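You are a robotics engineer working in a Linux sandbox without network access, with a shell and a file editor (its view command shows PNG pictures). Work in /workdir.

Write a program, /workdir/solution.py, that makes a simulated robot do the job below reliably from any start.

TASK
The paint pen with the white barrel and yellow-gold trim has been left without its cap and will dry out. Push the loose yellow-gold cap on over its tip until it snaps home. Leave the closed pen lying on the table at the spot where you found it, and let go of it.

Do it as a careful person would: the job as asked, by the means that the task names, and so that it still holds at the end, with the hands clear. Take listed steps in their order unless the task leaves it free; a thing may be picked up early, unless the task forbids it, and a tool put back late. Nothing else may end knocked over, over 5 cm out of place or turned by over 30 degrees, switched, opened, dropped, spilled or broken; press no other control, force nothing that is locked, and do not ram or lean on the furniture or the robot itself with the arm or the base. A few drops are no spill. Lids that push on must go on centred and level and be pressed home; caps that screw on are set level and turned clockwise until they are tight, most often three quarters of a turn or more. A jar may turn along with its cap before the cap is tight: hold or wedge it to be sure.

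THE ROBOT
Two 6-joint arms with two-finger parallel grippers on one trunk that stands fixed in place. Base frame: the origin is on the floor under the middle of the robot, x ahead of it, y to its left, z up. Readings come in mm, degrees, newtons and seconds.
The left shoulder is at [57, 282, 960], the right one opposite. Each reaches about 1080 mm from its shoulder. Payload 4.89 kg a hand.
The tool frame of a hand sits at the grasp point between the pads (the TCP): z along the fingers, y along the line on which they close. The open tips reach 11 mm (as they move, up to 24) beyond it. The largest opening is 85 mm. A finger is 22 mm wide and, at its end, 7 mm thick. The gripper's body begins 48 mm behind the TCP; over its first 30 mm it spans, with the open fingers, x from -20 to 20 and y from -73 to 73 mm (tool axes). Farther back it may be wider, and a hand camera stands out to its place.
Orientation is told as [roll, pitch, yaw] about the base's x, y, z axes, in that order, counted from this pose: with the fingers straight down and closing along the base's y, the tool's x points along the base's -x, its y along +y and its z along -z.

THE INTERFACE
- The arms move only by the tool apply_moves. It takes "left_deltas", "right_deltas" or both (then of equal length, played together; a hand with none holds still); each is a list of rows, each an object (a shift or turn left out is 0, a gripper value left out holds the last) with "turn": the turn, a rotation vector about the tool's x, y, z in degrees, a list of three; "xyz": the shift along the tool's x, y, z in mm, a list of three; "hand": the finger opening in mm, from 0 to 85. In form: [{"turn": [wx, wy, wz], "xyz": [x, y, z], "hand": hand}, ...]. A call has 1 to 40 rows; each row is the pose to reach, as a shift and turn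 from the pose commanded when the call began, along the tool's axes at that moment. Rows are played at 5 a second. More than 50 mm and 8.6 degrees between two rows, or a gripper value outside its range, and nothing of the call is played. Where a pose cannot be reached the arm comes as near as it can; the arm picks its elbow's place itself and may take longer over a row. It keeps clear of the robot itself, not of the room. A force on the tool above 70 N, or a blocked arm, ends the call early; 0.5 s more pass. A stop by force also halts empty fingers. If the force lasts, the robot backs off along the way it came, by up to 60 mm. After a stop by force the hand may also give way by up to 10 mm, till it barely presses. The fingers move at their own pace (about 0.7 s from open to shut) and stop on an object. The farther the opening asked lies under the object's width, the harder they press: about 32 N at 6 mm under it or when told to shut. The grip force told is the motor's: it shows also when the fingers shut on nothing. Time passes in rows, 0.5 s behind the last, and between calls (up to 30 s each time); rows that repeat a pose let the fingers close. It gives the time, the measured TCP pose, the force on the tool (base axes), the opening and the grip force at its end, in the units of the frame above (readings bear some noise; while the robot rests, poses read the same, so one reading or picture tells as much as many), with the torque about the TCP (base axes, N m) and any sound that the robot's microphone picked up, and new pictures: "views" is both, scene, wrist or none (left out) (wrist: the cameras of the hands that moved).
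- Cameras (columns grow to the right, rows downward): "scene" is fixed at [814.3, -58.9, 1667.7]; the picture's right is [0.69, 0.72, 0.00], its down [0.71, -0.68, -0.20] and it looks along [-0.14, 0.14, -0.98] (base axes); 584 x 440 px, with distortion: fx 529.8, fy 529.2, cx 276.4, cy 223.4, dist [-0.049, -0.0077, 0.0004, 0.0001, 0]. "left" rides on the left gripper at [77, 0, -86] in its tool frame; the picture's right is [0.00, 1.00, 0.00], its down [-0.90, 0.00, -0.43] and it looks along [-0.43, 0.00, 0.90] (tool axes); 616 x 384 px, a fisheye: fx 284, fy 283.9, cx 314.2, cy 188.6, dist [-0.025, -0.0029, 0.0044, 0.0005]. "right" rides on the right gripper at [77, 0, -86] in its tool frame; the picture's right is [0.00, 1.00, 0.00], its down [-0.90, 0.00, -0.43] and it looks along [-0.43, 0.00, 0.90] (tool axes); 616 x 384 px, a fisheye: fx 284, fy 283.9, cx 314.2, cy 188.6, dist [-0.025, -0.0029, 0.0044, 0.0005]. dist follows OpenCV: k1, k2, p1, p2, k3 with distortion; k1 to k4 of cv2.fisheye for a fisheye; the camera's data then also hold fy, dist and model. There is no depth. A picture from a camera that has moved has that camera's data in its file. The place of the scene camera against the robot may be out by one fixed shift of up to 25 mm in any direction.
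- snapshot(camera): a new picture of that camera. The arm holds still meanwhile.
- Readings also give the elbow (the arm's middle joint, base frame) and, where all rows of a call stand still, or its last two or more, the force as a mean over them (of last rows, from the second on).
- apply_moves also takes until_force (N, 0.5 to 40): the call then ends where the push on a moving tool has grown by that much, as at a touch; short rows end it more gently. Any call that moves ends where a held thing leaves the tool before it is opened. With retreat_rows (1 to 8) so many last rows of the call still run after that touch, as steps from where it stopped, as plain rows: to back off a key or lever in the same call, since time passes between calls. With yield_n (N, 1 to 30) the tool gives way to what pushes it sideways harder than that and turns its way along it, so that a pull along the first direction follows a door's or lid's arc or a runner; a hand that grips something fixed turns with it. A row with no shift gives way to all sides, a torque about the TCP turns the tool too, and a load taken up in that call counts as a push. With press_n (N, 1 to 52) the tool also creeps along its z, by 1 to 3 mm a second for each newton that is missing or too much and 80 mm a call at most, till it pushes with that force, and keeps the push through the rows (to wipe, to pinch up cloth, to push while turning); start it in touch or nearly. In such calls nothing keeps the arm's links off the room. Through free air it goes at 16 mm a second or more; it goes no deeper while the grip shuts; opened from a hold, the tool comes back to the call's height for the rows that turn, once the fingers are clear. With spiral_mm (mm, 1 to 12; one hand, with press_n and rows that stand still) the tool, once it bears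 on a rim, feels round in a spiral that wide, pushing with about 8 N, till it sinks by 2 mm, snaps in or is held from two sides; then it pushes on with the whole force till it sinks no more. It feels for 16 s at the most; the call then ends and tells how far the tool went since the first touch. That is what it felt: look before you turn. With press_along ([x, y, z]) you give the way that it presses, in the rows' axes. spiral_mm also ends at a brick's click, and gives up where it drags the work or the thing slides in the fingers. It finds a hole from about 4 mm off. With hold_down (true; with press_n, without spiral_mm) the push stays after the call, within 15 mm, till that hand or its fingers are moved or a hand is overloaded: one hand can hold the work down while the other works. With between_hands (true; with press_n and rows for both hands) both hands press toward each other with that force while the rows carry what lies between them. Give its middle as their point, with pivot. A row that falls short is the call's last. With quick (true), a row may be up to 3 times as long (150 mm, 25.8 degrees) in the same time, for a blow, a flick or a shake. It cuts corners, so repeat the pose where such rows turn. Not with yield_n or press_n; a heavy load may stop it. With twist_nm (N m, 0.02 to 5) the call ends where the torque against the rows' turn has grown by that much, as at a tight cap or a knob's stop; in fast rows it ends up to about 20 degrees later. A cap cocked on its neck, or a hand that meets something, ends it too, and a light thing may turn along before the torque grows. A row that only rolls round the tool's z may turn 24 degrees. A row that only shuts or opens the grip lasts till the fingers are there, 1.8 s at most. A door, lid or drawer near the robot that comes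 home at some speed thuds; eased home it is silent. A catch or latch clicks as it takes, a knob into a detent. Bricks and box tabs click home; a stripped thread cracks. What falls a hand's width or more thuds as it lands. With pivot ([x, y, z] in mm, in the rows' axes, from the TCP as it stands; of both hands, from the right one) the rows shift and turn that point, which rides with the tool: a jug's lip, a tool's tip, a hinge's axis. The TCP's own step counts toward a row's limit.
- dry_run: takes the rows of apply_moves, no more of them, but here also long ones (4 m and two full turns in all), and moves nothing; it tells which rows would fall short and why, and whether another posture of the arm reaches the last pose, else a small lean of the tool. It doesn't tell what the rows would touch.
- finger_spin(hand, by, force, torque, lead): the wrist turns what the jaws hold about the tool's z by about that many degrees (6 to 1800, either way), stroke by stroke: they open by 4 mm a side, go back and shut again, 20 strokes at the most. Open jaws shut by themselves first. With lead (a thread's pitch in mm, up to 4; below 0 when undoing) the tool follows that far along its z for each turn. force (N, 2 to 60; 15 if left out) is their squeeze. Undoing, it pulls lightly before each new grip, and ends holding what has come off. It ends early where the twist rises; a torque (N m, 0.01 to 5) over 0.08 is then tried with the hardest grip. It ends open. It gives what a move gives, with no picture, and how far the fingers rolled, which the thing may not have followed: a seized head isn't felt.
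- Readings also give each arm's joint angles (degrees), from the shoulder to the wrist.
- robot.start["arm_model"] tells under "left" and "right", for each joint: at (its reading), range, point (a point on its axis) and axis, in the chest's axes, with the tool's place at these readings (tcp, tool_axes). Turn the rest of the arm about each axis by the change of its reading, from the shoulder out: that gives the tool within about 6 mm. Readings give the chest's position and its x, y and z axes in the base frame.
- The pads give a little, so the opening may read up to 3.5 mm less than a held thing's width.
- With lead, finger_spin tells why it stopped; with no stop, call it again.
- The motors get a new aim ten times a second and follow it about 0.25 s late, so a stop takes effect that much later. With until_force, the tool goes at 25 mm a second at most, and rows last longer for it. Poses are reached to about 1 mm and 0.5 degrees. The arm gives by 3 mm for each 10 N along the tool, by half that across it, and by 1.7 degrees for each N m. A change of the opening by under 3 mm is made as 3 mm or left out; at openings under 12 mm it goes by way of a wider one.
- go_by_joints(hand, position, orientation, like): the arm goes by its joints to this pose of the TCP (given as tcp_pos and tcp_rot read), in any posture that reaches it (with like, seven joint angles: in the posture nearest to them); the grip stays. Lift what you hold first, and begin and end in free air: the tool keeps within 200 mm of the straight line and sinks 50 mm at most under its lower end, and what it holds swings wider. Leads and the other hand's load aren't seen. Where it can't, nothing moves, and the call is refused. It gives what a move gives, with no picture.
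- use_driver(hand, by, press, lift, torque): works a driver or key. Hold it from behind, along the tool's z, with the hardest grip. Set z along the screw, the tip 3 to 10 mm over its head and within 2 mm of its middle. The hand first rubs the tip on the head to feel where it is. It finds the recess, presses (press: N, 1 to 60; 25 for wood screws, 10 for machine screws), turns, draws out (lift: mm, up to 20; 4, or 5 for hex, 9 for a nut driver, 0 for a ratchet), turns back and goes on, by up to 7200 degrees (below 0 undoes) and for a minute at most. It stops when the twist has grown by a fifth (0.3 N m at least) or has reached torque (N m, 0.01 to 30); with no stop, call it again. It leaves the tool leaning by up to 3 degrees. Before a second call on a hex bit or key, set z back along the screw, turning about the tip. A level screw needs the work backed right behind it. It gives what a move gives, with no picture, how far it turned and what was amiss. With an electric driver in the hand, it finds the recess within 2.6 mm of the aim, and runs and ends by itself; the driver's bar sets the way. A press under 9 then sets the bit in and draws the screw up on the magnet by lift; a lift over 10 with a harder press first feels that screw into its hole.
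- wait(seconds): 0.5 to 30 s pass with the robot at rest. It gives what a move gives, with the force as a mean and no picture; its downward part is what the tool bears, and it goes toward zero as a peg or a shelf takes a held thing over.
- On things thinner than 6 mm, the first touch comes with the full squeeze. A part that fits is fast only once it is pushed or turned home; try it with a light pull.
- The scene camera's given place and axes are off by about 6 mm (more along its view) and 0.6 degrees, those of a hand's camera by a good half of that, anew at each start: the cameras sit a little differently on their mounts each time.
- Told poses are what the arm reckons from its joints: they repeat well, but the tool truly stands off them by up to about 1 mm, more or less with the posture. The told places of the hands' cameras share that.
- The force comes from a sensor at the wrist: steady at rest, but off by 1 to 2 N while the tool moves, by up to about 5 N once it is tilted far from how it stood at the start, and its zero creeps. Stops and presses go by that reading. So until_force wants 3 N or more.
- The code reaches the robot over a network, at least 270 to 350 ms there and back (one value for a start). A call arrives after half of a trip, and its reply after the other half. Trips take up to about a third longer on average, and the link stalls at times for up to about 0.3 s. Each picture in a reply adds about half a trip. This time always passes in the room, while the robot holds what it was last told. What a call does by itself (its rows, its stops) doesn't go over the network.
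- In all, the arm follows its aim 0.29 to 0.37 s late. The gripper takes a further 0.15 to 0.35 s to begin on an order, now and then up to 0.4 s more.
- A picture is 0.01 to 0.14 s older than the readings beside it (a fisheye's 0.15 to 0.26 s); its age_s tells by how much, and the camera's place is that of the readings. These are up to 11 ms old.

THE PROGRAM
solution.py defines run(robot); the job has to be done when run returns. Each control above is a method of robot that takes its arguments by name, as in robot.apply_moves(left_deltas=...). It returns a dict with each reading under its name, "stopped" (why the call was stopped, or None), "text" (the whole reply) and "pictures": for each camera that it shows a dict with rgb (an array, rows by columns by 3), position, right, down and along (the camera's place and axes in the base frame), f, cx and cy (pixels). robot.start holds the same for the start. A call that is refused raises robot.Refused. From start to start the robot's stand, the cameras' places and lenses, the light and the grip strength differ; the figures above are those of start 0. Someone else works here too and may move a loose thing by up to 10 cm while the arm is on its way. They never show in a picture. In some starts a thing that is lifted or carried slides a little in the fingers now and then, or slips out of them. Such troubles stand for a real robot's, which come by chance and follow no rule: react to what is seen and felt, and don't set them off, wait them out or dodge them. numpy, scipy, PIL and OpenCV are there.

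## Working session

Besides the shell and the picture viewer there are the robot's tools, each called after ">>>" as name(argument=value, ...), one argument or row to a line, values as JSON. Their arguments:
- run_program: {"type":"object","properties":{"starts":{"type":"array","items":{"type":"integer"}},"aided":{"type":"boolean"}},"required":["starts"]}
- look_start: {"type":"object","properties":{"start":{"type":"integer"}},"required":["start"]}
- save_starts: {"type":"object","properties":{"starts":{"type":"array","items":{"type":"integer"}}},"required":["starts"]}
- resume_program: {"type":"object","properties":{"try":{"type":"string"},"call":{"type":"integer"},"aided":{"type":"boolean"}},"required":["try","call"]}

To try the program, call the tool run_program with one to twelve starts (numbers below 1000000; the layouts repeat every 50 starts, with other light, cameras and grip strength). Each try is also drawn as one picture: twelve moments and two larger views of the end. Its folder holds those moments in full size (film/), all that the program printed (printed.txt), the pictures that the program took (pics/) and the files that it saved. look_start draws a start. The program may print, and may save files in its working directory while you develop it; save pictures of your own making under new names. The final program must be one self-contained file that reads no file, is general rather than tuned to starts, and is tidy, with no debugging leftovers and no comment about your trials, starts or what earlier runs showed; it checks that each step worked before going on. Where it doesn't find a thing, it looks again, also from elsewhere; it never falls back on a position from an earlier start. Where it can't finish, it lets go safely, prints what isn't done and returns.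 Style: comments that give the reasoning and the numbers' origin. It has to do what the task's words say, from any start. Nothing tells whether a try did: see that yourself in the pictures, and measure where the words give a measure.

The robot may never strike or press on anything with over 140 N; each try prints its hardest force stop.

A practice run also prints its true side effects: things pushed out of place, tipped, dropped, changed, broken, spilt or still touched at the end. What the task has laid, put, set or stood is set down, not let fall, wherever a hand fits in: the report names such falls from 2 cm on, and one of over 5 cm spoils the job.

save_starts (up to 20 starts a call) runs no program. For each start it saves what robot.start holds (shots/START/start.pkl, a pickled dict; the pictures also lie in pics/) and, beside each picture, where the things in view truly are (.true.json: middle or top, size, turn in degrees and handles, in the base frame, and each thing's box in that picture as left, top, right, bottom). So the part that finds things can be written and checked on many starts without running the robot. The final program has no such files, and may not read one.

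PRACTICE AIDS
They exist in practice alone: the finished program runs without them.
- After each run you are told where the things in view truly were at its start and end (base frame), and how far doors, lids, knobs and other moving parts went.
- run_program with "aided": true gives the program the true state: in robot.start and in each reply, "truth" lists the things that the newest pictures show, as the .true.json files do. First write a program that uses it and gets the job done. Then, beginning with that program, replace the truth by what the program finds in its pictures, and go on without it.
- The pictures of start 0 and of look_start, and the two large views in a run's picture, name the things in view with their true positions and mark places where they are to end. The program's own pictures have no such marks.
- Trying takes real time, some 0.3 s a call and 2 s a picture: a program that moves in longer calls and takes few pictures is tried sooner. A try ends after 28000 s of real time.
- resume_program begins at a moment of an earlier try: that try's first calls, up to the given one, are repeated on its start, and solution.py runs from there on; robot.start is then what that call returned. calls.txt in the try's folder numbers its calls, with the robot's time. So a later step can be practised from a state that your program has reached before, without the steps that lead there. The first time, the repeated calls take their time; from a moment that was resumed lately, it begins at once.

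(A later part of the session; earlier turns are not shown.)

```bash
cd /workdir; cat dev/p1_geom.py
```

```text
import contextlib
import itertools
from collections import namedtuple

import cv2
import numpy as np
from scipy import ndimage
from scipy.spatial.transform import Rotation

# ---------------------------------------------------------------- geometry

UP = np.array([0.0, 0.0, 1.0])
X, Y, Z = np.eye(3)
FINGERS_DOWN = np.diag([-1.0, 1.0, -1.0])   # the tool's axes at roll = pitch = yaw = 0


class Setback(Exception):
    """A step did not work out; the job can go on from what is now in the hands."""


class GiveUp(Exception):
    """The job cannot be finished."""


def unit(v):
    v = np.asarray(v, float)
    return v / (np.linalg.norm(v, axis=-1, keepdims=True) + 1e-12)


def dot(a, b):
    return np.sum(a * b, axis=-1, keepdims=True)


def flat(v):
    """The level direction under v."""
    return unit(v * [1.0, 1.0, 0.0])


def turn(axis, degrees):
    """Rotation matrices about axis; axis and degrees may be stacks."""
    vector = unit(axis) * np.radians(np.asarray(degrees, float))[..., None]
    return Rotation.from_rotvec(vector.reshape(-1, 3)).as_matrix().reshape(vector.shape + (3,))


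def apply(R, v):
    """R times v, for stacks of either."""
    return np.einsum("...ij,...j->...i", R, v)


def angle_between(a, b):
    return np.degrees(np.arccos(np.clip(dot(unit(a), unit(b))[..., 0], -1, 1)))


def frame(z, towards_x):
    """Axes (as columns) with the given z, and x as near to towards_x as can be."""
    z = unit(z)
    x = unit(towards_x - z * dot(z, towards_x))
    return np.stack([x, np.cross(z, x), np.broadcast_to(z, x.shape)], axis=-1)


def grid(*values):
    """Every combination of the values, as one array for each."""
    return np.array(list(itertools.product(*values)), float).T


def aim_tool(in_tool, in_base, roll):
    """Tool axes that lay the tool's direction in_tool along in_base.

    At roll 0 the fingers point as steeply down as that allows (or ahead, if in_base is plumb);
    roll turns them about in_base.
    """
    fingers = apply(turn(in_base, roll), 1e-4 * X - UP)
    return frame(in_base, fingers) @ np.swapaxes(frame(in_tool, Z), -1, -2)


# ---------------------------------------------------------------- pen and cap

# The tint of a pixel is its blue divided by its green. Shade and exposure hardly change it, and
# it sets the gold parts, the brown paper on the table and anything white or grey well apart.
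GOLD, PAPER, WHITE = 0.35, 0.60, 0.95

Place = namedtuple("Place", "end axis")
Load = namedtuple("Load", "thing end axis")     # a held thing, in the tool frame


class Thing:
    """A round part, given as sections (from, to, radius at from, radius at to, tint) in mm.

    Its Place has an "end", which joins the other part (the nib's point, the middle of the cap's
    mouth), and an "axis" that points out of that end. Sections count back from the end.
    """

    def __init__(self, name, gold, sections, in_sight=np.inf):
        self.name, self.sections = name, sections
        self.gold = gold        # how far back the gold patch is that it is found by
        self.front, self.length = sections[0][0], sections[-1][1]
        self.radius = sections[-1][3]
        # Points on the edges that a camera sees: how far back, the radius, the angle round the
        # axis, the step in tint, whether it lies on a ring, and which way that ring bulges.
        edges = []
        for start, stop, r_start, r_stop, tint in sections:
            count = int(25 * (stop - start) / self.length) + 2
            for t in (np.arange(count) + 0.5) / count:
                edges += [(start + t * (stop - start), r_start + t * (r_stop - r_start), angle,
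                           tint - PAPER, 0, 0) for angle in (0, np.pi)]
        rings = [(self.front, sections[0][2], sections[0][4] - PAPER, 1),
                 (self.length, self.radius, PAPER - sections[-1][4], -1)]
        rings += [(b[0], min(a[3], b[2]), b[4] - a[4], 0)
                  for a, b in zip(sections, sections[1:]) if a[4] != b[4]]
        for back, radius, step, bulge in rings:
            edges += [(back, radius, angle, step, 1, bulge)
                      for angle in np.radians(np.linspace(35, 145, int(2 * radius)))]
        self.edges = np.array([edge for edge in edges if edge[0] <= in_sight]).T[..., None]


# The sizes are measured in close-up pictures from the hand cameras.
SEAT = 28.0             # from the nib's point to the shoulder that the cap's mouth comes up to
BAND = 52.0             # ... and to the middle of the gold band
BARREL = [(47, 57, 6.5, 6.5, GOLD), (57, 126, 6.5, 6.5, WHITE)]
PEN = Thing("pen", BAND, [(0, 6.5, 1.2, 1.5, GOLD), (6.5, 17, 3.0, 5.2, WHITE),
                          (17, SEAT, 5.2, 5.2, WHITE), (SEAT, 47, 6.5, 6.5, WHITE)] + BARREL)
CAP = Thing("cap", 17.5, [(0, 35, 6.8, 6.8, GOLD)])


def capped_pen(gap):
    """The pen with its cap on, the cap's mouth standing so far off the shoulder."""
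    mouth = SEAT - gap
    return Thing("capped pen", BAND, [(mouth - CAP.length, mouth, 6.8, 6.8, GOLD),
                                      (mouth, 47, 6.5, 6.5, WHITE)] + BARREL)


CAPPED = capped_pen(0)


def front_part(thing, length):
    """The thing as it shows when fingers hide all but so many mm behind its end."""
    return Thing(thing.name, length / 2, thing.sections, in_sight=length)


def middle(thing, place):
    return place.end - place.axis * thing.length / 2


def lying(thing, centre, axis, table):
    """The place of a thing that lies on the table under centre, pointing along the level axis."""
    return Place(np.append(centre[:2], table + thing.radius) + axis * thing.length / 2, axis)


def end_for_end(place):
    return Place(place.end - place.axis * CAP.length, -place.axis)


def stands(place):
    return abs(place.axis[2]) > 0.7


# ---------------------------------------------------------------- the arms

# Link sizes in mm, read off robot.start["arm_model"]; the arms are mirror images.
UPPER_ARM, FOREARM, WRIST_ASIDE, WRIST_AHEAD, TOOL_LENGTH = 425.0, 392.0, 134.0, 100.0, 242.0
# The joints' ranges, less a margin. The stretched elbow (0) and the folded wrist (0 and 180)
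# are singular, so they get a wider one.
JOINT_LOW = np.array([-160.0, -85.0, 9.0, -55.0, 18.0, -171.0])
JOINT_HIGH = np.array([160.0, 105.0, 155.0, 262.0, 162.0, 171.0])

FINGER_TIP = 24.0       # the nearly shut tips stand this far beyond the TCP
OPEN_TIP = 11.0         # ... and the wide open ones this far
FINGER_HALF_WIDTH = 11.0
FINGER_THICKNESS = 7.0
LENS = np.array([77.0, 0.0, -86.0])
# Balls (x, y, z, radius in the tool frame) that cover the hand as the cameras show it: fingers,
# their links, the body, the camera with its bracket, and the box opposite the camera.
HAND_BALLS = np.array([
    [0, 11, 12, 13], [0, -11, 12, 13], [0, 14, -8, 15], [0, -14, -8, 15],
    [0, 28, -25, 19], [0, -28, -25, 19], [0, 45, -48, 17], [0, -45, -48, 17],
    [0, 58, -70, 17], [0, -58, -70, 17], [0, 0, -72, 32], [0, 0, -105, 43],
    [0, 0, -145, 44], [0, 0, -190, 46], [0, 0, -250, 62],
    [84, 0, -100, 27], [55, 0, -118, 16], [-44, 0, -102, 28]], float)
FINGER_BALLS = 4        # the first so many may come down to the table


def tip_depth(R, opening):
    """How far the lowest corner of the fingertips lies under the TCP."""
    # The fingers swing on links, so their tips draw back along an arc as they open.
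    tip = FINGER_TIP - (FINGER_TIP - OPEN_TIP) * ((opening - 10) / 75) ** 2
    return (FINGER_HALF_WIDTH * np.abs(R[..., 2, 0]) - tip * R[..., 2, 2]
            + (opening / 2 + FINGER_THICKNESS) * np.abs(R[..., 2, 1]))


def least_gap(a, b):
    """The least distance between two sets of balls, each (middles, radii)."""
    distance = np.linalg.norm(a[0][..., :, None, :] - b[0][..., None, :, :], axis=-1)
    return np.min(distance - a[1][:, None] - b[1], axis=(-2, -1))


class Arm:
    """One arm: its latest readings, what it holds, and a model of it for planning.

    The model's methods take stacks of tool poses (p, R).
    """

    def __init__(self, name, readings):
        self.name = name
        self.side = 1.0 if name == "right" else -1.0
        self.shoulder = np.array([60.0, -420.0 * self.side, 960.0])   # where axes 1 and 2 cross
        self.load = None
        self.unsure = False     # of how the load sits in the fingers
        self.mount = None       # the hand camera's offset, once it is measured
        self.read(readings)
        self.home = (self.p, self.R)

    def read(self, readings):
        self.p = np.array(readings[self.name + "_tcp_pos"], float)
        angles = readings[self.name + "_tcp_rot"]
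        self.R = Rotation.from_euler("xyz", angles, degrees=True).as_matrix() @ FINGERS_DOWN
        self.force = np.array(readings.get(self.name + "_mean force",
                                           readings[self.name + "_wrist_force"]), float)
        self.gap = readings[self.name + "_finger_gap"]

    def hold(self, thing, place):
        self.load = Load(thing, self.R.T @ (place.end - self.p), self.R.T @ place.axis)

    def held_place(self):
        return Place(self.p + self.R @ self.load.end, self.R @ self.load.axis)

    def carrying(self, place, R):
        """The pose with axes R that has the load's end at the place."""
        return place.end - R @ self.load.end, R

    def joints(self, p, R):
        """The six joint angles, elbow up as at the start; NaN where the pose is out of reach."""
        wrist = p - TOOL_LENGTH * R[..., 2] - self.shoulder
        radius = np.maximum(np.hypot(wrist[..., 0], wrist[..., 1]), WRIST_ASIDE + 1)
        swing = (np.arctan2(wrist[..., 1], wrist[..., 0])
                 - np.arcsin(self.side * WRIST_ASIDE / radius))
        # What is left of the tool's turn after the swing splits into the three wrist joints.
        M = turn(UP, -np.degrees(swing)) @ R @ FINGERS_DOWN
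        pitch = np.arctan2(M[..., 0, 2], M[..., 2, 2])
        tilt = np.arcsin(np.clip(-M[..., 1, 2], -1, 1))
        spin = np.arctan2(M[..., 1, 0], M[..., 1, 1])
        ahead = np.sqrt(radius ** 2 - WRIST_ASIDE ** 2) - WRIST_AHEAD * np.cos(pitch)
        above = wrist[..., 2] + WRIST_AHEAD * np.sin(pitch)
        cos = (ahead ** 2 + above ** 2 - UPPER_ARM ** 2 - FOREARM ** 2) / (2 * UPPER_ARM * FOREARM)
        elbow = np.where(np.abs(cos) < 1.03, np.arccos(np.clip(cos, -1, 1)), np.nan)
        lift = np.arctan2(ahead, above) - np.arctan2(FOREARM * np.sin(elbow),
                                                     UPPER_ARM + FOREARM * np.cos(elbow))
        return np.degrees(np.stack([self.side * swing, lift, elbow, lift + elbow - pitch,
                                    np.pi / 2 - self.side * tilt, -self.side * spin], axis=-1))

    def tool_axes(self, q):
        return (turn(Z, self.side * q[..., 0]) @ turn(Y, q[..., 1] + q[..., 2] - q[..., 3])
                @ turn(X, self.side * (90 - q[..., 4])) @ turn(Z, -self.side * q[..., 5])
                @ FINGERS_DOWN)

    def strain(self, p, R):
        """0 well inside the joints' ranges, rising over their last 20 degrees, infinite beyond."""
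        q = self.joints(p, R)
        room = np.minimum(q - JOINT_LOW, JOINT_HIGH - q)
        cost = np.sum(np.clip(1 - room / 20, 0, 1) ** 2, axis=-1)
        return np.where(np.all(room > 0, axis=-1), cost, np.inf)

    def balls(self, p, R, with_load=False):
        """Middles and radii of the balls that cover hand, wrist and forearm."""
        q = np.nan_to_num(self.joints(p, R))
        swing = turn(UP, self.side * q[..., 0])
        bend = (p - TOOL_LENGTH * R[..., 2]
                - WRIST_AHEAD * apply(swing @ turn(Y, q[..., 1] + q[..., 2] - q[..., 3]), X))
        wrist = bend - self.side * WRIST_ASIDE * swing[..., 1]
        forearm = apply(swing @ turn(Y, q[..., 1] + q[..., 2]), Z)
        links = [bend, (bend + wrist) / 2, wrist] + [wrist - d * forearm for d in (90, 180, 270)]
        hand = HAND_BALLS
        if with_load and self.load:
            thing, end, axis = self.load
            hand = np.vstack([hand] + [[*(end - back * axis), thing.radius]
                                       for back in np.linspace(0, thing.length, 7)])
        middles = p[..., None, :] + apply(R[..., None, :, :], hand[:, :3])
        return (np.concatenate([middles, np.stack(links, axis=-2)], axis=-2),
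                np.concatenate([hand[:, 3], np.full(len(links), 60.0)]))

    def lowest(self, p, R, with_load=False):
        """The z of the arm's lowest point, the fingers left out."""
        middles, radii = self.balls(p, R, with_load)
        return np.min((middles[..., 2] - radii)[..., FINGER_BALLS:], axis=-1)
```

```bash
cd /workdir; cat dev/p3_see.py
```

```text
# ---------------------------------------------------------------- seeing

Sighting = namedtuple("Sighting", "thing place score view")


def best_match(match, freedoms, finest):
    """The parameters q, each of spread 1, at which match(q, reach) peaks (cross-entropy method).

    Edges are first felt for from 4.5 mm away, in the end from finest, which is about a pixel.
    """
    random = np.random.default_rng(0)
    mean, spread = np.zeros(freedoms), np.eye(freedoms)
    for stage, reach in enumerate(np.maximum(4.5 * 0.75 ** np.arange(12), finest)):
        q = random.multivariate_normal(mean, spread, 100 if stage else 500)
        best = q[np.argsort(0.002 * np.sum(q * q, axis=1) - match(q, reach))[:16]]
        spread = 0.2 * spread + 0.8 * (best - mean).T @ (best - mean) / len(best)
        mean = best.mean(axis=0)
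    return mean


def shortfall(image, width):
    """How far each pixel lies under the median of the square round it; values from 0 to 1."""
    return cv2.medianBlur(np.uint8(np.clip(image, 0, 1) * 255 + 0.5), width) / 255 - image


class View:
    """One picture and the camera that took it; shift corrects the camera's told place."""

    def __init__(self, picture, shift=0.0):
        self.eye = np.array(picture["position"], float) + shift
        self.axes = np.array([picture["right"], picture["down"], picture["along"]], float)
        self.focal = np.array([picture["f"], picture.get("fy", picture["f"])], float)
        self.centre = np.array([picture["cx"], picture["cy"]], float)
        self.dist = np.array(picture.get("dist", np.zeros(5)), float)
        self.fisheye = picture.get("model") == "fisheye"
        # The 8 calms the grain in dark places.
        rgb = cv2.GaussianBlur(np.asarray(picture["rgb"], np.float32), (0, 0), 0.8) + 8
        self.brightness = rgb.mean(axis=2)
        self.tint = rgb[..., 2] / rgb[..., 1]
        # A glint on the glossy cap adds white and hides its tint, but leaves it yellower than the
        # paper. With 1.15 of red to the blue, white and paper come out alike, and gold 0.2 less.
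        yellow = shortfall((self.tint + 1.15 * rgb[..., 0] / rgb[..., 1]) / 3, 101) * 3
        glint = np.clip(yellow / 0.12 - 0.5, 0, 1) * np.clip(self.brightness / 30 - 3, 0, 1)
        self.cap_tint = self.tint + glint * (GOLD - self.tint)

    def pixels(self, points):
        x, y, z = np.moveaxis((points - self.eye) @ self.axes.T, -1, 0)
        k = self.dist
        if self.fisheye:
            r = np.hypot(x, y) + 1e-9
            off_axis = np.arctan2(r, z)
            scale = off_axis * np.polyval([k[3], k[2], k[1], k[0], 1], off_axis ** 2) / r
        else:       # the tangential terms are under half a pixel and are left out
            scale = np.polyval([k[4], k[1], k[0], 1], (x * x + y * y) / z ** 2) / z
        return np.stack([x * scale, y * scale], axis=-1) * self.focal + self.centre

    def ray(self, pixel):
        undistort = cv2.fisheye.undistortPoints if self.fisheye else cv2.undistortPoints
        bent = (pixel - self.centre) / self.focal
        x, y = undistort(bent[None, None], np.eye(3), self.dist)[0, 0]
        return unit(np.array([x, y, 1.0]) @ self.axes)

    def sample(self, image, points):
        u, v = np.moveaxis(self.pixels(points), -1, 0)
        return ndimage.map_coordinates(image, [v, u], order=1, mode="nearest")

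    def mount_error(self, arm):
        """How far this hand camera truly stands off its told place, in the tool frame.

        The dark faces of the wide open finger pads, 22 by 37 mm, are at known places. Each is
        bounded by something brighter at its tip and along both sides.
        """
        points, across = [], []
        for side, t in itertools.product((-1, 1), np.linspace(0, 1, 8)):
            y = side * arm.gap / 2
            for point, along, outward in (((18 * t - 9, y, OPEN_TIP), X, Z),
                                          ((-FINGER_HALF_WIDTH, y, 8 - 30 * t), Z, -X),
                                          ((FINGER_HALF_WIDTH, y + side, 8 - 30 * t), Z, X)):
                normal = unit(np.cross(along, point - LENS))
                points.append(point)
                across.append(normal * np.sign(normal @ outward))

        def match(q, reach):
            inner, outer = (self.sample(self.brightness, arm.p + (
                points - 4 * q[:, None] + way * np.array(across)) @ arm.R.T)
                for way in (-reach / 2, reach / 2))
            return np.tanh(np.log(outer / inner)).mean(axis=-1)

        q = best_match(match, 3, 1.2)
        return 4 * q, match(q[None], 2)[0]

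    def outline(self, thing, place):
        """The thing's edge points as seen from here, and the directions across those edges."""
        back, radius, angle, _, on_ring, bulge = thing.edges
        axis = place.axis[..., None, :]
        centre = place.end[..., None, :] - back * axis
        sight = unit(centre - self.eye)
        side = unit(np.cross(sight, axis))
        ahead = np.cross(side, sight)
        # A ring shows as half an ellipse: at an end the outer half, elsewhere the near one.
        squash = dot(sight, axis)
        squash = np.where(bulge == 0, squash, bulge * np.abs(squash))
        points = centre + radius * (np.cos(angle) * side + squash * np.sin(angle) * ahead)
        across = np.where(on_ring, squash, 1) * np.cos(angle) * side + np.sin(angle) * ahead
        return points, unit(across)

    def edge_match(self, thing, place, reach):
        """For each edge point, up to 1 where the tint steps as it should within +-reach mm."""
        points, across = self.outline(thing, place)
        tint = self.cap_tint if thing.name == CAP.name else self.tint
        step = self.sample(tint, points - reach * across) - self.sample(tint, points + reach * across)
        return np.tanh(1.2 * step / thing.edges[3, :, 0])

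    def refine(self, thing, place, shifts, turns):
        """The best matching place near the given one.

        The rows of shifts (mm) and of turns (rotation vectors in degrees) are the spreads to search.
        """
        pivot = place.end - place.axis * thing.gold
        pixel = np.linalg.norm(pivot - self.eye) / self.focal[0]

        def placed(q):
            R = Rotation.from_rotvec(q[..., len(shifts):] @ turns, degrees=True).as_matrix()
            return Place(pivot + q[..., :len(shifts)] @ shifts + apply(R, place.end - pivot),
                         apply(R, place.axis))

        def match(q, reach):
            return self.edge_match(thing, placed(q), reach).mean(axis=-1)

        q = best_match(match, len(shifts) + len(turns), max(1.2 * pixel, 0.95))
        return Sighting(thing, placed(q), match(q, max(2.4 * pixel, 1.2)), self)

    def gold_spots(self, thing):
        """Directions of the blobs that are more golden than what lies round them."""
        depth = shortfall(self.tint, 61)
        if thing is CAP:        # with its glints and without: overexposed paper can pass for one
            depths = [depth, shortfall(self.cap_tint, 61)]
        else:
            # From afar the band blurs into the white on both sides and is no less blue than the
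            # paper, so small gaps in white count too.
            gaps = cv2.morphologyEx(self.tint, cv2.MORPH_BLACKHAT, np.ones((9, 9)))
            depths = [np.maximum(depth, gaps / 2)]
        for depth in depths:
            labels, count = ndimage.label((depth > 0.08) & (self.brightness > 45))
            index = np.arange(1, count + 1)
            mass = ndimage.sum(depth, labels, index)
            index = index[np.argsort(-mass)[:min(60, np.sum(mass > 0.4))]]
            for v, u in ndimage.center_of_mass(depth, labels, index):
                yield self.ray(np.array([u, v]))

    def gold_on_paper(self, place):
        """Whether a supposed cap is less blue than a ring round it, and that is plain paper."""
        centre = middle(CAP, place)
        outward = apply(frame(centre - self.eye, Y), apply(turn(Z, np.arange(0, 360, 10)), X))
        halves = np.tanh(30 * dot(outward, place.axis)) * place.axis * CAP.length / 2
        ring = centre + halves + outward * (CAP.radius + 5)
        tint, light = self.sample(self.tint, ring), self.sample(self.brightness, ring)
        tint = tint[light > 0.45 * np.median(light)]        # the dark fingers may be near
        usual = np.median(tint)
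        inside = np.percentile(self.sample(self.tint, centre + 0.6 * halves + 3.5 * outward), 25)
        return (inside < usual - 0.08 and abs(usual - PAPER) < 0.25
                and np.mean(np.abs(tint - usual) < 0.1) > 0.75)

    def is_mouth(self, place):
        """Whether the cap's end that faces the camera is the open one.

        From side to side the flat top is evenly lit, to 2 %; the bore varies by 10 % and more.
        """
        across = np.linspace(-4.5, 4.5, 19)
        side = unit(np.cross(place.end - self.eye, place.axis))
        light = np.log(self.sample(self.brightness, place.end + across[:, None] * side))
        return np.std(light - np.polyval(np.polyfit(across, light, 1), across)) > 0.05

    def tint_along(self, place, backs):
        """The tint on the pen's near side, so far behind the nib."""
        sight = place.end - self.eye
        near = -unit(sight - place.axis * (sight @ place.axis))
        side = np.cross(near, place.axis)
        line = place.end - np.asarray(backs)[:, None] * place.axis
        # A glint makes gold look white, but never on both flanks at once.
        return np.min([self.sample(self.tint, line + 5.6 * near + 3.2 * way * side)
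                       for way in (-1, 1)], axis=0)

    def wears_cap(self, place):
        """Whether the pen's neck looks more like its band than like its barrel."""
        neck, band, barrel = self.tint_along(place, [16, BAND, 40])
        return neck - band < barrel - neck

    def cap_gap(self, place):
        """How far the cap's mouth stands off the pen's shoulder, in mm.

        It is measured against the band's rear edge: both go from gold to white, so blur shifts
        them alike.
        """
        def edge(about, width):
            backs = about + np.arange(-width, width, 0.1)
            rise = self.tint_along(place, backs + 0.7) - self.tint_along(place, backs - 0.7)
            return np.average(backs, weights=np.clip(rise - rise.max() / 2, 1e-9, None))

        return (edge(BAND + 5, 4) - BAND - 5) - (edge(SEAT - 3, 8) - SEAT)

    def find(self, thing, table, doubt=0.0, near=None, earlier=()):
        """The cap, or the pen with or without it, as it is seen on the table; or None.

        Each gold blob is tried as the cap or as the pen's band, turned every way. With doubt (mm),
        the table's height is sought too: it shows in how large the thing looks. From a slant a
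        standing cap looks like one that lies pointing away; earlier views from elsewhere decide.
        """
        shapes = [CAP] if thing is CAP else [PEN, CAPPED]
        heading, lift = grid(range(0, 360, 5), (-doubt, 0, doubt) if doubt > 10 else [0])
        axis, height = apply(turn(UP, heading), X), table + lift + thing.radius
        if thing is CAP:        # it may also stand, mouth down
            axis, height = np.vstack([axis, -UP]), np.append(height, table + CAP.gold)

        def astray(point):
            return 0.0 if near is None else np.linalg.norm((point - near)[:2])

        guesses = []
        for ray, shape in itertools.product(self.gold_spots(thing), shapes):
            blob = self.eye + ray * ((height - self.eye[2]) / min(ray[2], -1e-3))[:, None]
            if ray[2] > -0.2 or astray(blob[0]) > 220:      # too slanted or too far to be judged
                continue
            end = blob + axis * shape.gold
            score = self.edge_match(shape, Place(end, axis), 3.5).mean(axis=-1)
            for k in [np.argmax(score[:len(heading)]), *range(len(heading), len(score))]:
                if thing is not CAP or self.gold_on_paper(Place(end[k], axis[k])):
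                    guesses.append(Sighting(shape, Place(end[k], axis[k]), score[k], self))
        best, best_merit = None, -np.inf
        for shape, place, *_ in sorted(guesses, key=lambda guess: -guess.score)[:6]:
            sight = middle(shape, place) - self.eye
            shifts = np.array([3 * X, 3 * Y, sight / sight[2] * doubt / 2])
            seen = self.refine(shape, place, shifts, 4 * UP[None])
            # In full sight the pen matches by 0.5 to 0.75 and the cap by 0.65 to 0.95. Right where
            # a thing is expected, less will do: the fingers may hide some of it.
            off = astray(middle(shape, seen.place))
            enough = (0.62 if thing is CAP else 0.45) - 0.12 * (near is not None and off < 25)
            merit = seen.score - off / 500 + sum(
                view.edge_match(shape, seen.place, 3).mean() for view in earlier)
            if seen.score > enough and merit > best_merit:
                best, best_merit = seen, merit
        if best is None or thing is CAP:
            return best
        return best._replace(thing=CAPPED if self.wears_cap(best.place) else PEN)


def triangulate(views, parts, place):
    """The place of a held thing from a guess and two views, each with the part that it shows.

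    Each view tells the plane through its camera and the thing's axis, and the ray to the end.
    """
    for mm, degrees in ((5, 7), (1.5, 3)):
        turns = degrees * frame(place.axis, UP + X).T[:2]
        fits = [view.refine(part, place, mm * np.eye(3), turns) for view, part in zip(views, parts)]
        rays = [unit(fit.place.end - view.eye) for fit, view in zip(fits, views)]
        axis = unit(np.cross(*[np.cross(ray, fit.place.axis) for ray, fit in zip(rays, fits)]))
        off_ray = [np.eye(3) - np.outer(ray, ray) for ray in rays]
        end = np.linalg.solve(sum(off_ray), sum(M @ view.eye for M, view in zip(off_ray, views)))
        place = Place(end, axis * np.sign(axis @ place.axis))
    return place, min(fit.score for fit in fits)
```

```bash
cd /workdir; cut -c1-260 runs/014_start7/printed.txt | head -230
```

```text
[0] survey
    spot [969.2 111.5 769. ] [  1.5 100.    0. ] table 762.5
[4] fetch left pen
    at [971.  112.5 764.3] [  2.1 100.    0. ] 0.63 cost 1.4 True lean 100 roll 10 skew 0 table 757.8
    load [65.1  0.  13.8] 99.9 gap 12.9 table 759.1
INJECT lay pen [959.9  74.6 769. ] [ 90.2 -43.1   0. ]
Setback: the pen slipped out of the fingers.
[38] recover
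[42] fetch left pen
    at [962.2 109.3 765.6] [-96.1  27.7   0. ] 0.53 cost 0.5 True lean 105 roll 0 skew 0 table 759.1
    load [63.6 -0.1  6.8] 104.8 gap 12.9 table 759.1
INJECT lay pen [981.1 164.2 769. ] [-89.4 -44.8   0. ]
   laid [980.9 164.  763.9] [-89.4 -44.9   0.2]
[75] fetch left pen
    at [980.8 161.3 765.6] [-89.4 -44.8   0. ] 0.51 cost 0.6 True lean 105 roll -3 skew 0 table 759.1
    load [63.2  0.5  7.2] 104.5 gap 12.9 table 759.1
INJECT lay pen [954.2  90.9 769. ] [ 68.2 -73.1   0. ]
Setback: the pen slipped out of the fingers.
[106] recover
[109] fetch left pen
    at [964.3 108.9 765.6] [-12.9 -99.2   0. ] 0.47 cost 1.3 True lean 85 roll -10 skew 0 table 759.1
    load [64.7  1.  30.4] 85.3 gap 12.2 table 759.1
[140] fetch right cap
    at [980.3 -99.  776.6] [   0.    0. -100.] 0.76 cost 0.0 True lean 35 roll 0 skew 0 table 759.1
    load [14.7 -1.2 35.6] 34.9 gap 16.1 table 759.1
[161] join
    tri pen 0.8mm 0.8deg 0.44;    tri cap 0.9mm 2.0deg 0.82
    tri pen 0.1mm 0.0deg 0.47;    tri cap 0.3mm 2.9deg 0.82
    tri pen 0.2mm 0.1deg 0.45;    tri cap 0.3mm 0.6deg 0.81
 (26.2 7|1) (26.4 11|1) (26.8 14|1)Setback: the pen slipped out of the fingers.
[194] recover
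[198] put_down right
[207] fetch left pen
    at [979.9  48.4 765.6] [-51.1 -85.9   0. ] 0.55 cost 4.9 True lean 115 roll -10 skew 15 table 759.1
    load [59.1  0.5 -0.3] 115.2 gap 12.9 table 759.1
[242] press_home
    load [58.4  1.6 -0.5] 116.1 gap 12.9 table 759.1
 (920.6 3|1) (920.5 6|1) (920.5 9|1) (920.4 12|1) (920.3 14|1) (920.3 17|1) (920.2 19|2) (920.2 22|2) (920.0 24|2) (920.0 27|2) (920.0 30|2) (919.9 33|3)Setback: the pen gave way under the press.
[283] recover
[287] put_down left
Setback: the capped pen slipped out of the fingers.
[292] recover
[296] fetch left pen
    at [1004.4 -137.7  765.6] [-99.1  13.1   0. ] 0.62 cost 1.3 True lean 115 roll 0 skew 0 table 759.1
[332] set_aside right
[341] fetch left pen
    at [939.  -46.7 765.6] [-100.    2.    0.] 0.59 cost 1.4 True lean 115 roll -2 skew 0 table 759.1
    load [59.3  0.2 -2.8] 114.4 gap 12.9 table 759.1
[369] press_home
Setback: the capped pen slipped out of the fingers.
[375] recover
[379] fetch left pen
    at [973.2 -97.2 765.6] [-86.5 -50.1   0. ] 0.61 cost 1.3 True lean 115 roll 0 skew 0 table 759.1
[409] set_aside right
[418] fetch left pen
    at [939.8 -45.8 765.6] [-100.     1.7    0. ] 0.59 cost 1.4 True lean 115 roll -2 skew 0 table 759.1
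    load [59.8 -0.4 -3.6] 114.8 gap 12.9 table 759.1
[447] press_home
    load [60.3  0.9 -4.1] 115.0 gap 12.9 table 759.1
 (920.6 4|1) (920.5 7|1) (920.4 10|1) (920.4 12|1) (920.3 15|1) (920.3 18|1) (920.2 20|1) (920.2 23|2) (919.9 25|2) (919.9 28|2) (919.9 31|3) (919.8 34|3)Setback: the pen gave way under the press.
[490] recover
[494] put_down left
Setback: the capped pen slipped out of the fingers.
[505] recover
[509] fetch left pen
    at [958.4 -45.1 765.6] [-18.7  98.2   0. ] 0.64 cost 3.1 True lean 115 roll 13 skew 0 table 759.1
    load [59.5 -0.2 -1.2] 115.1 gap 12.9 table 759.1
[538] press_home
    load [59.4  0.5 -1.2] 115.4 gap 12.9 table 759.1
 (920.5 3|1) (920.4 6|1) (920.3 9|1) (920.3 12|1) (920.2 14|1) (920.2 17|1) (920.1 19|1) (920.1 22|2) (920.0 24|2) (920.0 27|2) (920.0 30|2) (919.9 33|3)Setback: the pen gave way under the press.
[582] recover
[586] put_down left
[604] fetch left pen
    at [954.5 -41.  765.6] [-4.6 99.9  0. ] 0.64 cost 3.3 True lean 115 roll 13 skew 0 table 759.1
    load [59.6 -0.4 -1.2] 115.0 gap 12.9 table 759.1
[634] press_home
    load [59.7 -0.2 -1.3] 115.6 gap 12.9 table 759.1
 (920.6 4|2) (920.5 7|2) (920.4 10|2) (920.4 12|2) (920.3 15|2) (920.3 18|3) (920.2 21|3) (920.2 22|3) (920.1 25|4) (920.1 28|4) (920.0 31|4) (920.0 34|4)Setback: the pen gave way under the press.
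[678] recover
[682] put_down left
Setback: the capped pen slipped out of the fingers.
[688] recover
[692] fetch left pen
    at [939.9 -75.4 765.6] [-73.2 -68.1   0. ] 0.56 cost 5.6 True lean 115 roll -13 skew 15 table 759.1
    load [60.4 -1.8 -1.3] 115.7 gap 12.9 table 759.1
[724] press_home
    load [60.3 -1.2 -1.6] 116.0 gap 12.9 table 759.1
 (920.5 4|1) (920.4 6|1) (920.3 9|2) (920.3 12|1) (920.2 15|2) (920.1 18|2) (920.1 20|2) (920.1 22|3) (920.0 25|3) (920.0 28|3) (920.0 31|3) (919.9 33|4)Setback: the pen gave way under the press.
[765] recover
[769] put_down left
Setback: the capped pen slipped out of the fingers.
[782] recover
[785] fetch left pen
    at [923.2 -47.1 765.6] [-23.7  97.1   0. ] 0.63 cost 1.4 True lean 115 roll 3 skew 0 table 759.1
    load [60.1  0.1 -4.8] 115.6 gap 12.9 table 759.1
[814] press_home
    load [61.1  0.7 -3. ] 114.5 gap 12.9 table 759.1
 (920.4 4|2) (920.4 7|2) (920.3 9|2) (920.2 12|2) (920.2 15|2) (920.1 18|2) (920.1 20|2) (920.0 23|2) (920.0 25|2) (920.0 28|2) (919.8 31|3) (919.8 34|3)Setback: the pen gave way under the press.
[858] recover
[862] put_down left
[880] fetch left pen
    at [956.1 -41.8 765.6] [  1.8 100.    0. ] 0.61 cost 3.8 True lean 115 roll 15 skew 0 table 759.1
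    load [60.2  0.2  0.2] 114.8 gap 12.9 table 759.1
[910] press_home
Setback: the capped pen slipped out of the fingers.
[921] recover
[924] fetch left pen
    at [ 998.  -104.4  765.6] [-76.7 -64.2   0. ] 0.58 cost 1.3 True lean 115 roll 0 skew 0 table 759.1
[958] set_aside right
[968] fetch left pen
    at [938.6 -51.  765.6] [-100.    -0.7    0. ] 0.58 cost 1.4 True lean 115 roll -3 skew 0 table 759.1
Setback: the capped pen does not sit in the fingers as it should.
[997] recover
[997] put_down left
Setback: the capped pen slipped out of the fingers.
[1000] recover
[1004] fetch left pen
    at [939.4 -51.7 765.6] [-100.    -0.3    0. ] 0.59 cost 1.4 True lean 115 roll -3 skew 0 table 759.1
    load [60.5  0.1 -4.3] 115.4 gap 12.9 table 759.1
[1027] press_home
    load [60.3  0.4 -4.6] 115.8 gap 12.9 table 759.1
 (920.6 3|1) (920.5 6|1) (920.4 9|1) (920.4 11|1) (920.3 14|2) (920.2 17|2) (920.2 19|2) (920.2 22|2) (920.1 25|2) (920.1 28|2) (919.9 30|3) (919.9 33|3)Setback: the pen gave way under the press.
[1069] recover
[1073] put_down left
[1091] fetch left pen
    at [956.5 -42.  765.6] [  1.5 100.    0. ] 0.61 cost 3.8 True lean 115 roll 15 skew 0 table 759.1
    load [60.5 -0.1 -0.2] 114.9 gap 12.9 table 759.1
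[1120] press_home
    load [60.3  0.7  0.2] 115.1 gap 12.9 table 759.1
 (920.4 4|1) (920.3 7|1) (920.2 10|1) (920.2 12|2) (920.1 15|2) (920.1 18|2) (920.0 20|2) (920.0 23|2) (920.0 25|2) (920.0 28|3) (920.0 31|3) (919.9 34|3)Setback: the pen gave way under the press.
[1166] recover
[1170] put_down left
Setback: the capped pen slipped out of the fingers.
[1175] recover
[1178] fetch left pen
    at [981.5 -99.4 765.6] [-95.5  29.7   0. ] 0.51 cost 9.9 False lean 130 roll -2 skew 0 table 759.1
[1210] set_aside left
[1220] fetch left pen
    at [940.3 -47.9 765.6] [-86.4  50.3   0. ] 0.59 cost 1.3 True lean 115 roll 0 skew 0 table 759.1
    load [60.7  0.5 -4.8] 115.1 gap 12.9 table 759.1
[1243] press_home
    load [61.8  1.4 -3.2] 113.2 gap 12.2 table 759.1
 (920.6 4|2) (920.6 7|2) (920.5 10|2) (920.4 13|2) (920.4 16|2) (920.3 18|2) (920.3 20|2) (920.2 23|2) (920.2 26|2) (920.1 28|2) (920.1 31|3) (920.1 34|3)Setback: the pen gave way under the press.
[1286] recover
[1290] put_down left
Setback: the capped pen slipped out of the fingers.
[1300] recover
[1304] fetch left pen
    at [951.8 -50.7 765.6] [-64.   76.8   0. ] 0.61 cost 1.6 True lean 115 roll 3 skew 0 table 759.1
    load [62.   1.1 -0.4] 113.1 gap 12.9 table 759.1
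[1331] press_home
Setback: the capped pen slipped out of the fingers.
[1339] recover
[1343] fetch left pen
    at [ 997.  -121.3  765.6] [-85.3 -52.1   0. ] 0.6 cost 1.3 True lean 115 roll 0 skew 0 table 759.1
[1374] set_aside right
[1385] fetch left pen
    at [938.8 -48.5 765.6] [-100.    -0.4    0. ] 0.59 cost 1.4 True lean 115 roll -3 skew 0 table 759.1
    load [59.8 -0.1 -3.5] 114.9 gap 12.9 table 759.1
[1413] press_home
    load [59.2  0.3 -3.9] 115.2 gap 12.9 table 759.1
 (920.5 4|2) (920.4 7|2) (920.3 10|2) (920.3 13|2) (920.2 16|2) (920.1 18|2) (920.1 20|2) (920.1 23|2) (920.0 25|2) (920.0 28|3) (919.9 31|3) (919.9 34|3)Setback: the pen gave way under the press.
[1456] recover
[1459] put_down left
[1477] fetch left pen
    at [961.3 -42.3 765.6] [  1.6 100.    0. ] 0.62 cost 4.2 True lean 115 roll 15 skew 0 table 759.1
    load [60.1 -0.1 -0.7] 115.1 gap 12.9 table 759.1
[1507] press_home
Setback: the capped pen slipped out of the fingers.
[1514] recover
[1518] fetch left pen
    at [955.2 -52.6 765.6] [-90.7  42.1   0. ] 0.58 cost 1.6 True lean 115 roll 0 skew 0 table 759.1
    load [59.5  0.1 -3.8] 114.7 gap 12.9 table 759.1
[1542] press_home
Setback: the capped pen slipped out of the fingers.
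Not done: the pen is not capped, because too many steps went wrong.
```

```bash
cd /workdir; grep -h "snapped" runs/*/printed.txt | sed 's/.*snapped/snapped/' | sort | uniq -c | sort -rn | head -20; cut -c1-300 runs/014_start17/printed.txt | tail -32; ls runs/014_start7 runs/014_start7/film; sed -n 1,8p runs/014_start7/calls.txt; grep -i -E "heard|thud|sound" runs/*/calls.txt | cut -c1-250 | head
```

```text
     17 snapped home and the pen lies where it was found.
     17 snapped True snap
   laid [1017.5  124.   769.2] [-56.4 -82.6   0.1]
[126] fetch left pen
    at [1017.6  125.1  767.5] [-58.1 -81.4   0. ] 0.45 cost 4.5 True lean 110 roll -15 skew 0 table 761.0
    load [62.8 -0.7  6.5] 109.5 gap 12.2 table 761.0
[152] fetch right cap
    at [977.2 -98.6 778.5] [   0.    0. -100.] 0.74 cost 0.0 True lean 35 roll 0 skew 0 table 761.0
    load [15.2  0.2 36.1] 35.0 gap 16.1 table 761.0
[173] join
Setback: the cap slipped out of the fingers.
[183] recover
[186] fetch right cap
[192] tell_ends right
    is_mouth False [-85.8  51.4   0. ] face 0.6
    at [ 965.4 -132.5  767.8] [ 85.6 -51.6   0. ] 0.94 cost 0.5 True lean 80 roll -5 skew 0 table 761.0
    load [24.3 -0.8 26.9] 79.9 gap 14.0 table 761.0
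[224] join
    tri pen 1.7mm 0.8deg 0.37;    tri cap 3.0mm 6.5deg 0.84
    tri pen 0.0mm 0.1deg 0.38;    tri cap 0.4mm 1.0deg 0.88
 (25.0 8|1)Setback: the pen slipped out of the fingers.
[247] recover
[250] put_down right
[259] fetch left pen
    at [976.2  67.2 767.5] [-99.8  -6.4   0. ] 0.56 cost 1.3 True lean 115 roll 0 skew 0 table 761.0
    load [61.9  0.7 -6.6] 114.8 gap 12.9 table 761.0
[291] press_home
    load [60.  -0.2 -6. ] 115.1 gap 12.9 table 761.0
 (921.4 4|1) (921.3 7|1) (921.2 10|1) (921.0 13|1) (920.9 15|1) (920.9 17|1) (920.7 20|1) (920.4 22|1) (919.7 25|3*)  snapped True snap
[330] finish
    load [59.3  0.4 -5.8] 115.5 gap 12.9 table 761.0
[334] put_back left
    cap_gap -0.39
Done: the cap is snapped home and the pen lies where it was found.
runs/014_start7:
calls.txt
film
film.png
log.pkl
pics
printed.txt
solution.py

runs/014_start7/film:
00_0s.png
01_47s.png
02_99s.png
03_146s.png
04_232s.png
05_367s.png
06_564s.png
07_740s.png
08_919s.png
09_1078s.png
10_1329s.png
11_1556s.png
1 3.8 s apply_moves
2 4.2 s snapshot
3 5.4 s snapshot
4 8.5 s apply_moves
5 8.8 s snapshot
6 13.4 s apply_moves
7 13.7 s snapshot
8 16.0 s apply_moves
```

```bash
cd /workdir; cut -c1-260 runs/014_start2/printed.txt | tail -50
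```

```text
    load [65.6  0.4 16.2] 94.7 gap 12.4 table 760.6
INJECT lay pen [979.5 102.2 767.1] [86.9 49.6  0. ]
   laid [980.4 103.  767.7] [86.4 50.3  0.2]
[48] fetch left pen
    at [987.1  95.3 767.1] [86.8 49.6  0. ] 0.63 cost 1.4 True lean 70 roll 5 skew 0 table 760.6
    load [60.3  0.1 47.2] 69.9 gap 12.7 table 760.6
INJECT lay pen [943.6  60.1 767.1] [96.6 25.8  0. ]
   laid [944.   60.1 764.9] [96.5 26.1  0.1]
[91] fetch left pen
    at [943.9  62.2 767.1] [96.6 25.9  0. ] 0.6 cost 0.5 True lean 75 roll 0 skew 0 table 760.6
    load [62.2 -0.1 39.5] 74.9 gap 12.7 table 760.6
INJECT lay pen [1024.4   57.5  767.1] [-99.1 -13.    0. ]
Setback: the pen slipped out of the fingers.
[140] recover
[144] fetch left pen
    at [1042.2   82.3  767.1] [-44.6 -89.5   0. ] 0.42 cost 16.1 False lean 130 roll -3 skew 45 table 760.6
[172] fetch left pen
    at [1039.7   92.9  767.1] [-86.4 -50.3   0. ] 0.52 cost 10.5 False lean 125 roll -5 skew 15 table 760.6
[196] set_aside left
Setback: the pen slipped out of the fingers.
[201] recover
[205] fetch left pen
    at [935.6 112.6 767.1] [-100.   -1.    0.] 0.54 cost 0.2 True lean 100 roll 0 skew 0 table 760.6
    load [63.5  0.   9.6] 100.5 gap 12.7 table 760.6
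[227] fetch right cap
Setback: the pen slipped out of the fingers.
[231] recover
[234] fetch left pen
    at [937.4 144.5 767.1] [-99.9   3.7   0. ] 0.59 cost 0.1 True lean 95 roll 0 skew 0 table 760.6
    load [64.9 -0.2 15. ] 95.1 gap 12.7 table 760.6
[256] fetch right cap
    at [978.1 -99.  778.1] [   0.    0. -100.] 0.75 cost 0.0 True lean 35 roll 0 skew 0 table 760.6
    load [15.   0.1 36.5] 34.9 gap 16.1 table 760.6
[278] join
Setback: the pen slipped out of the fingers.
[285] recover
[288] fetch left pen
    at [1011.4  -17.3  767.1] [-35.  -93.7   0. ] 0.5 cost 16.8 False lean 45 roll -3 skew 45 table 760.6
[326] fetch left pen
    at [1014.7  -14.9  767.1] [  9.3 -99.6   0. ] 0.63 cost 7.4 True lean 55 roll -13 skew 15 table 760.6
    load [53.5 11.6 65.1] 57.5 gap 12.7 table 760.6
[360] join
    tri pen 0.9mm 1.1deg 0.46;    tri cap 2.6mm 3.2deg 0.82
    tri pen 0.2mm 0.1deg 0.46;    tri cap 0.7mm 0.6deg 0.83
 (25.7 3|1) (26.0 7|2) (26.2 9|2) (26.2 12|2) (26.2 16|2) (27.1 19|2*) (27.3 7|0*) (27.1 0|0*) (27.3 -4|1*)  snapped True snap
[395] finish
    load [53.3 11.7 65.3] 56.8 gap 12.7 table 760.6
[400] put_back left
    cap_gap 0.55
Done: the cap is snapped home and the pen lies where it was found.
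```

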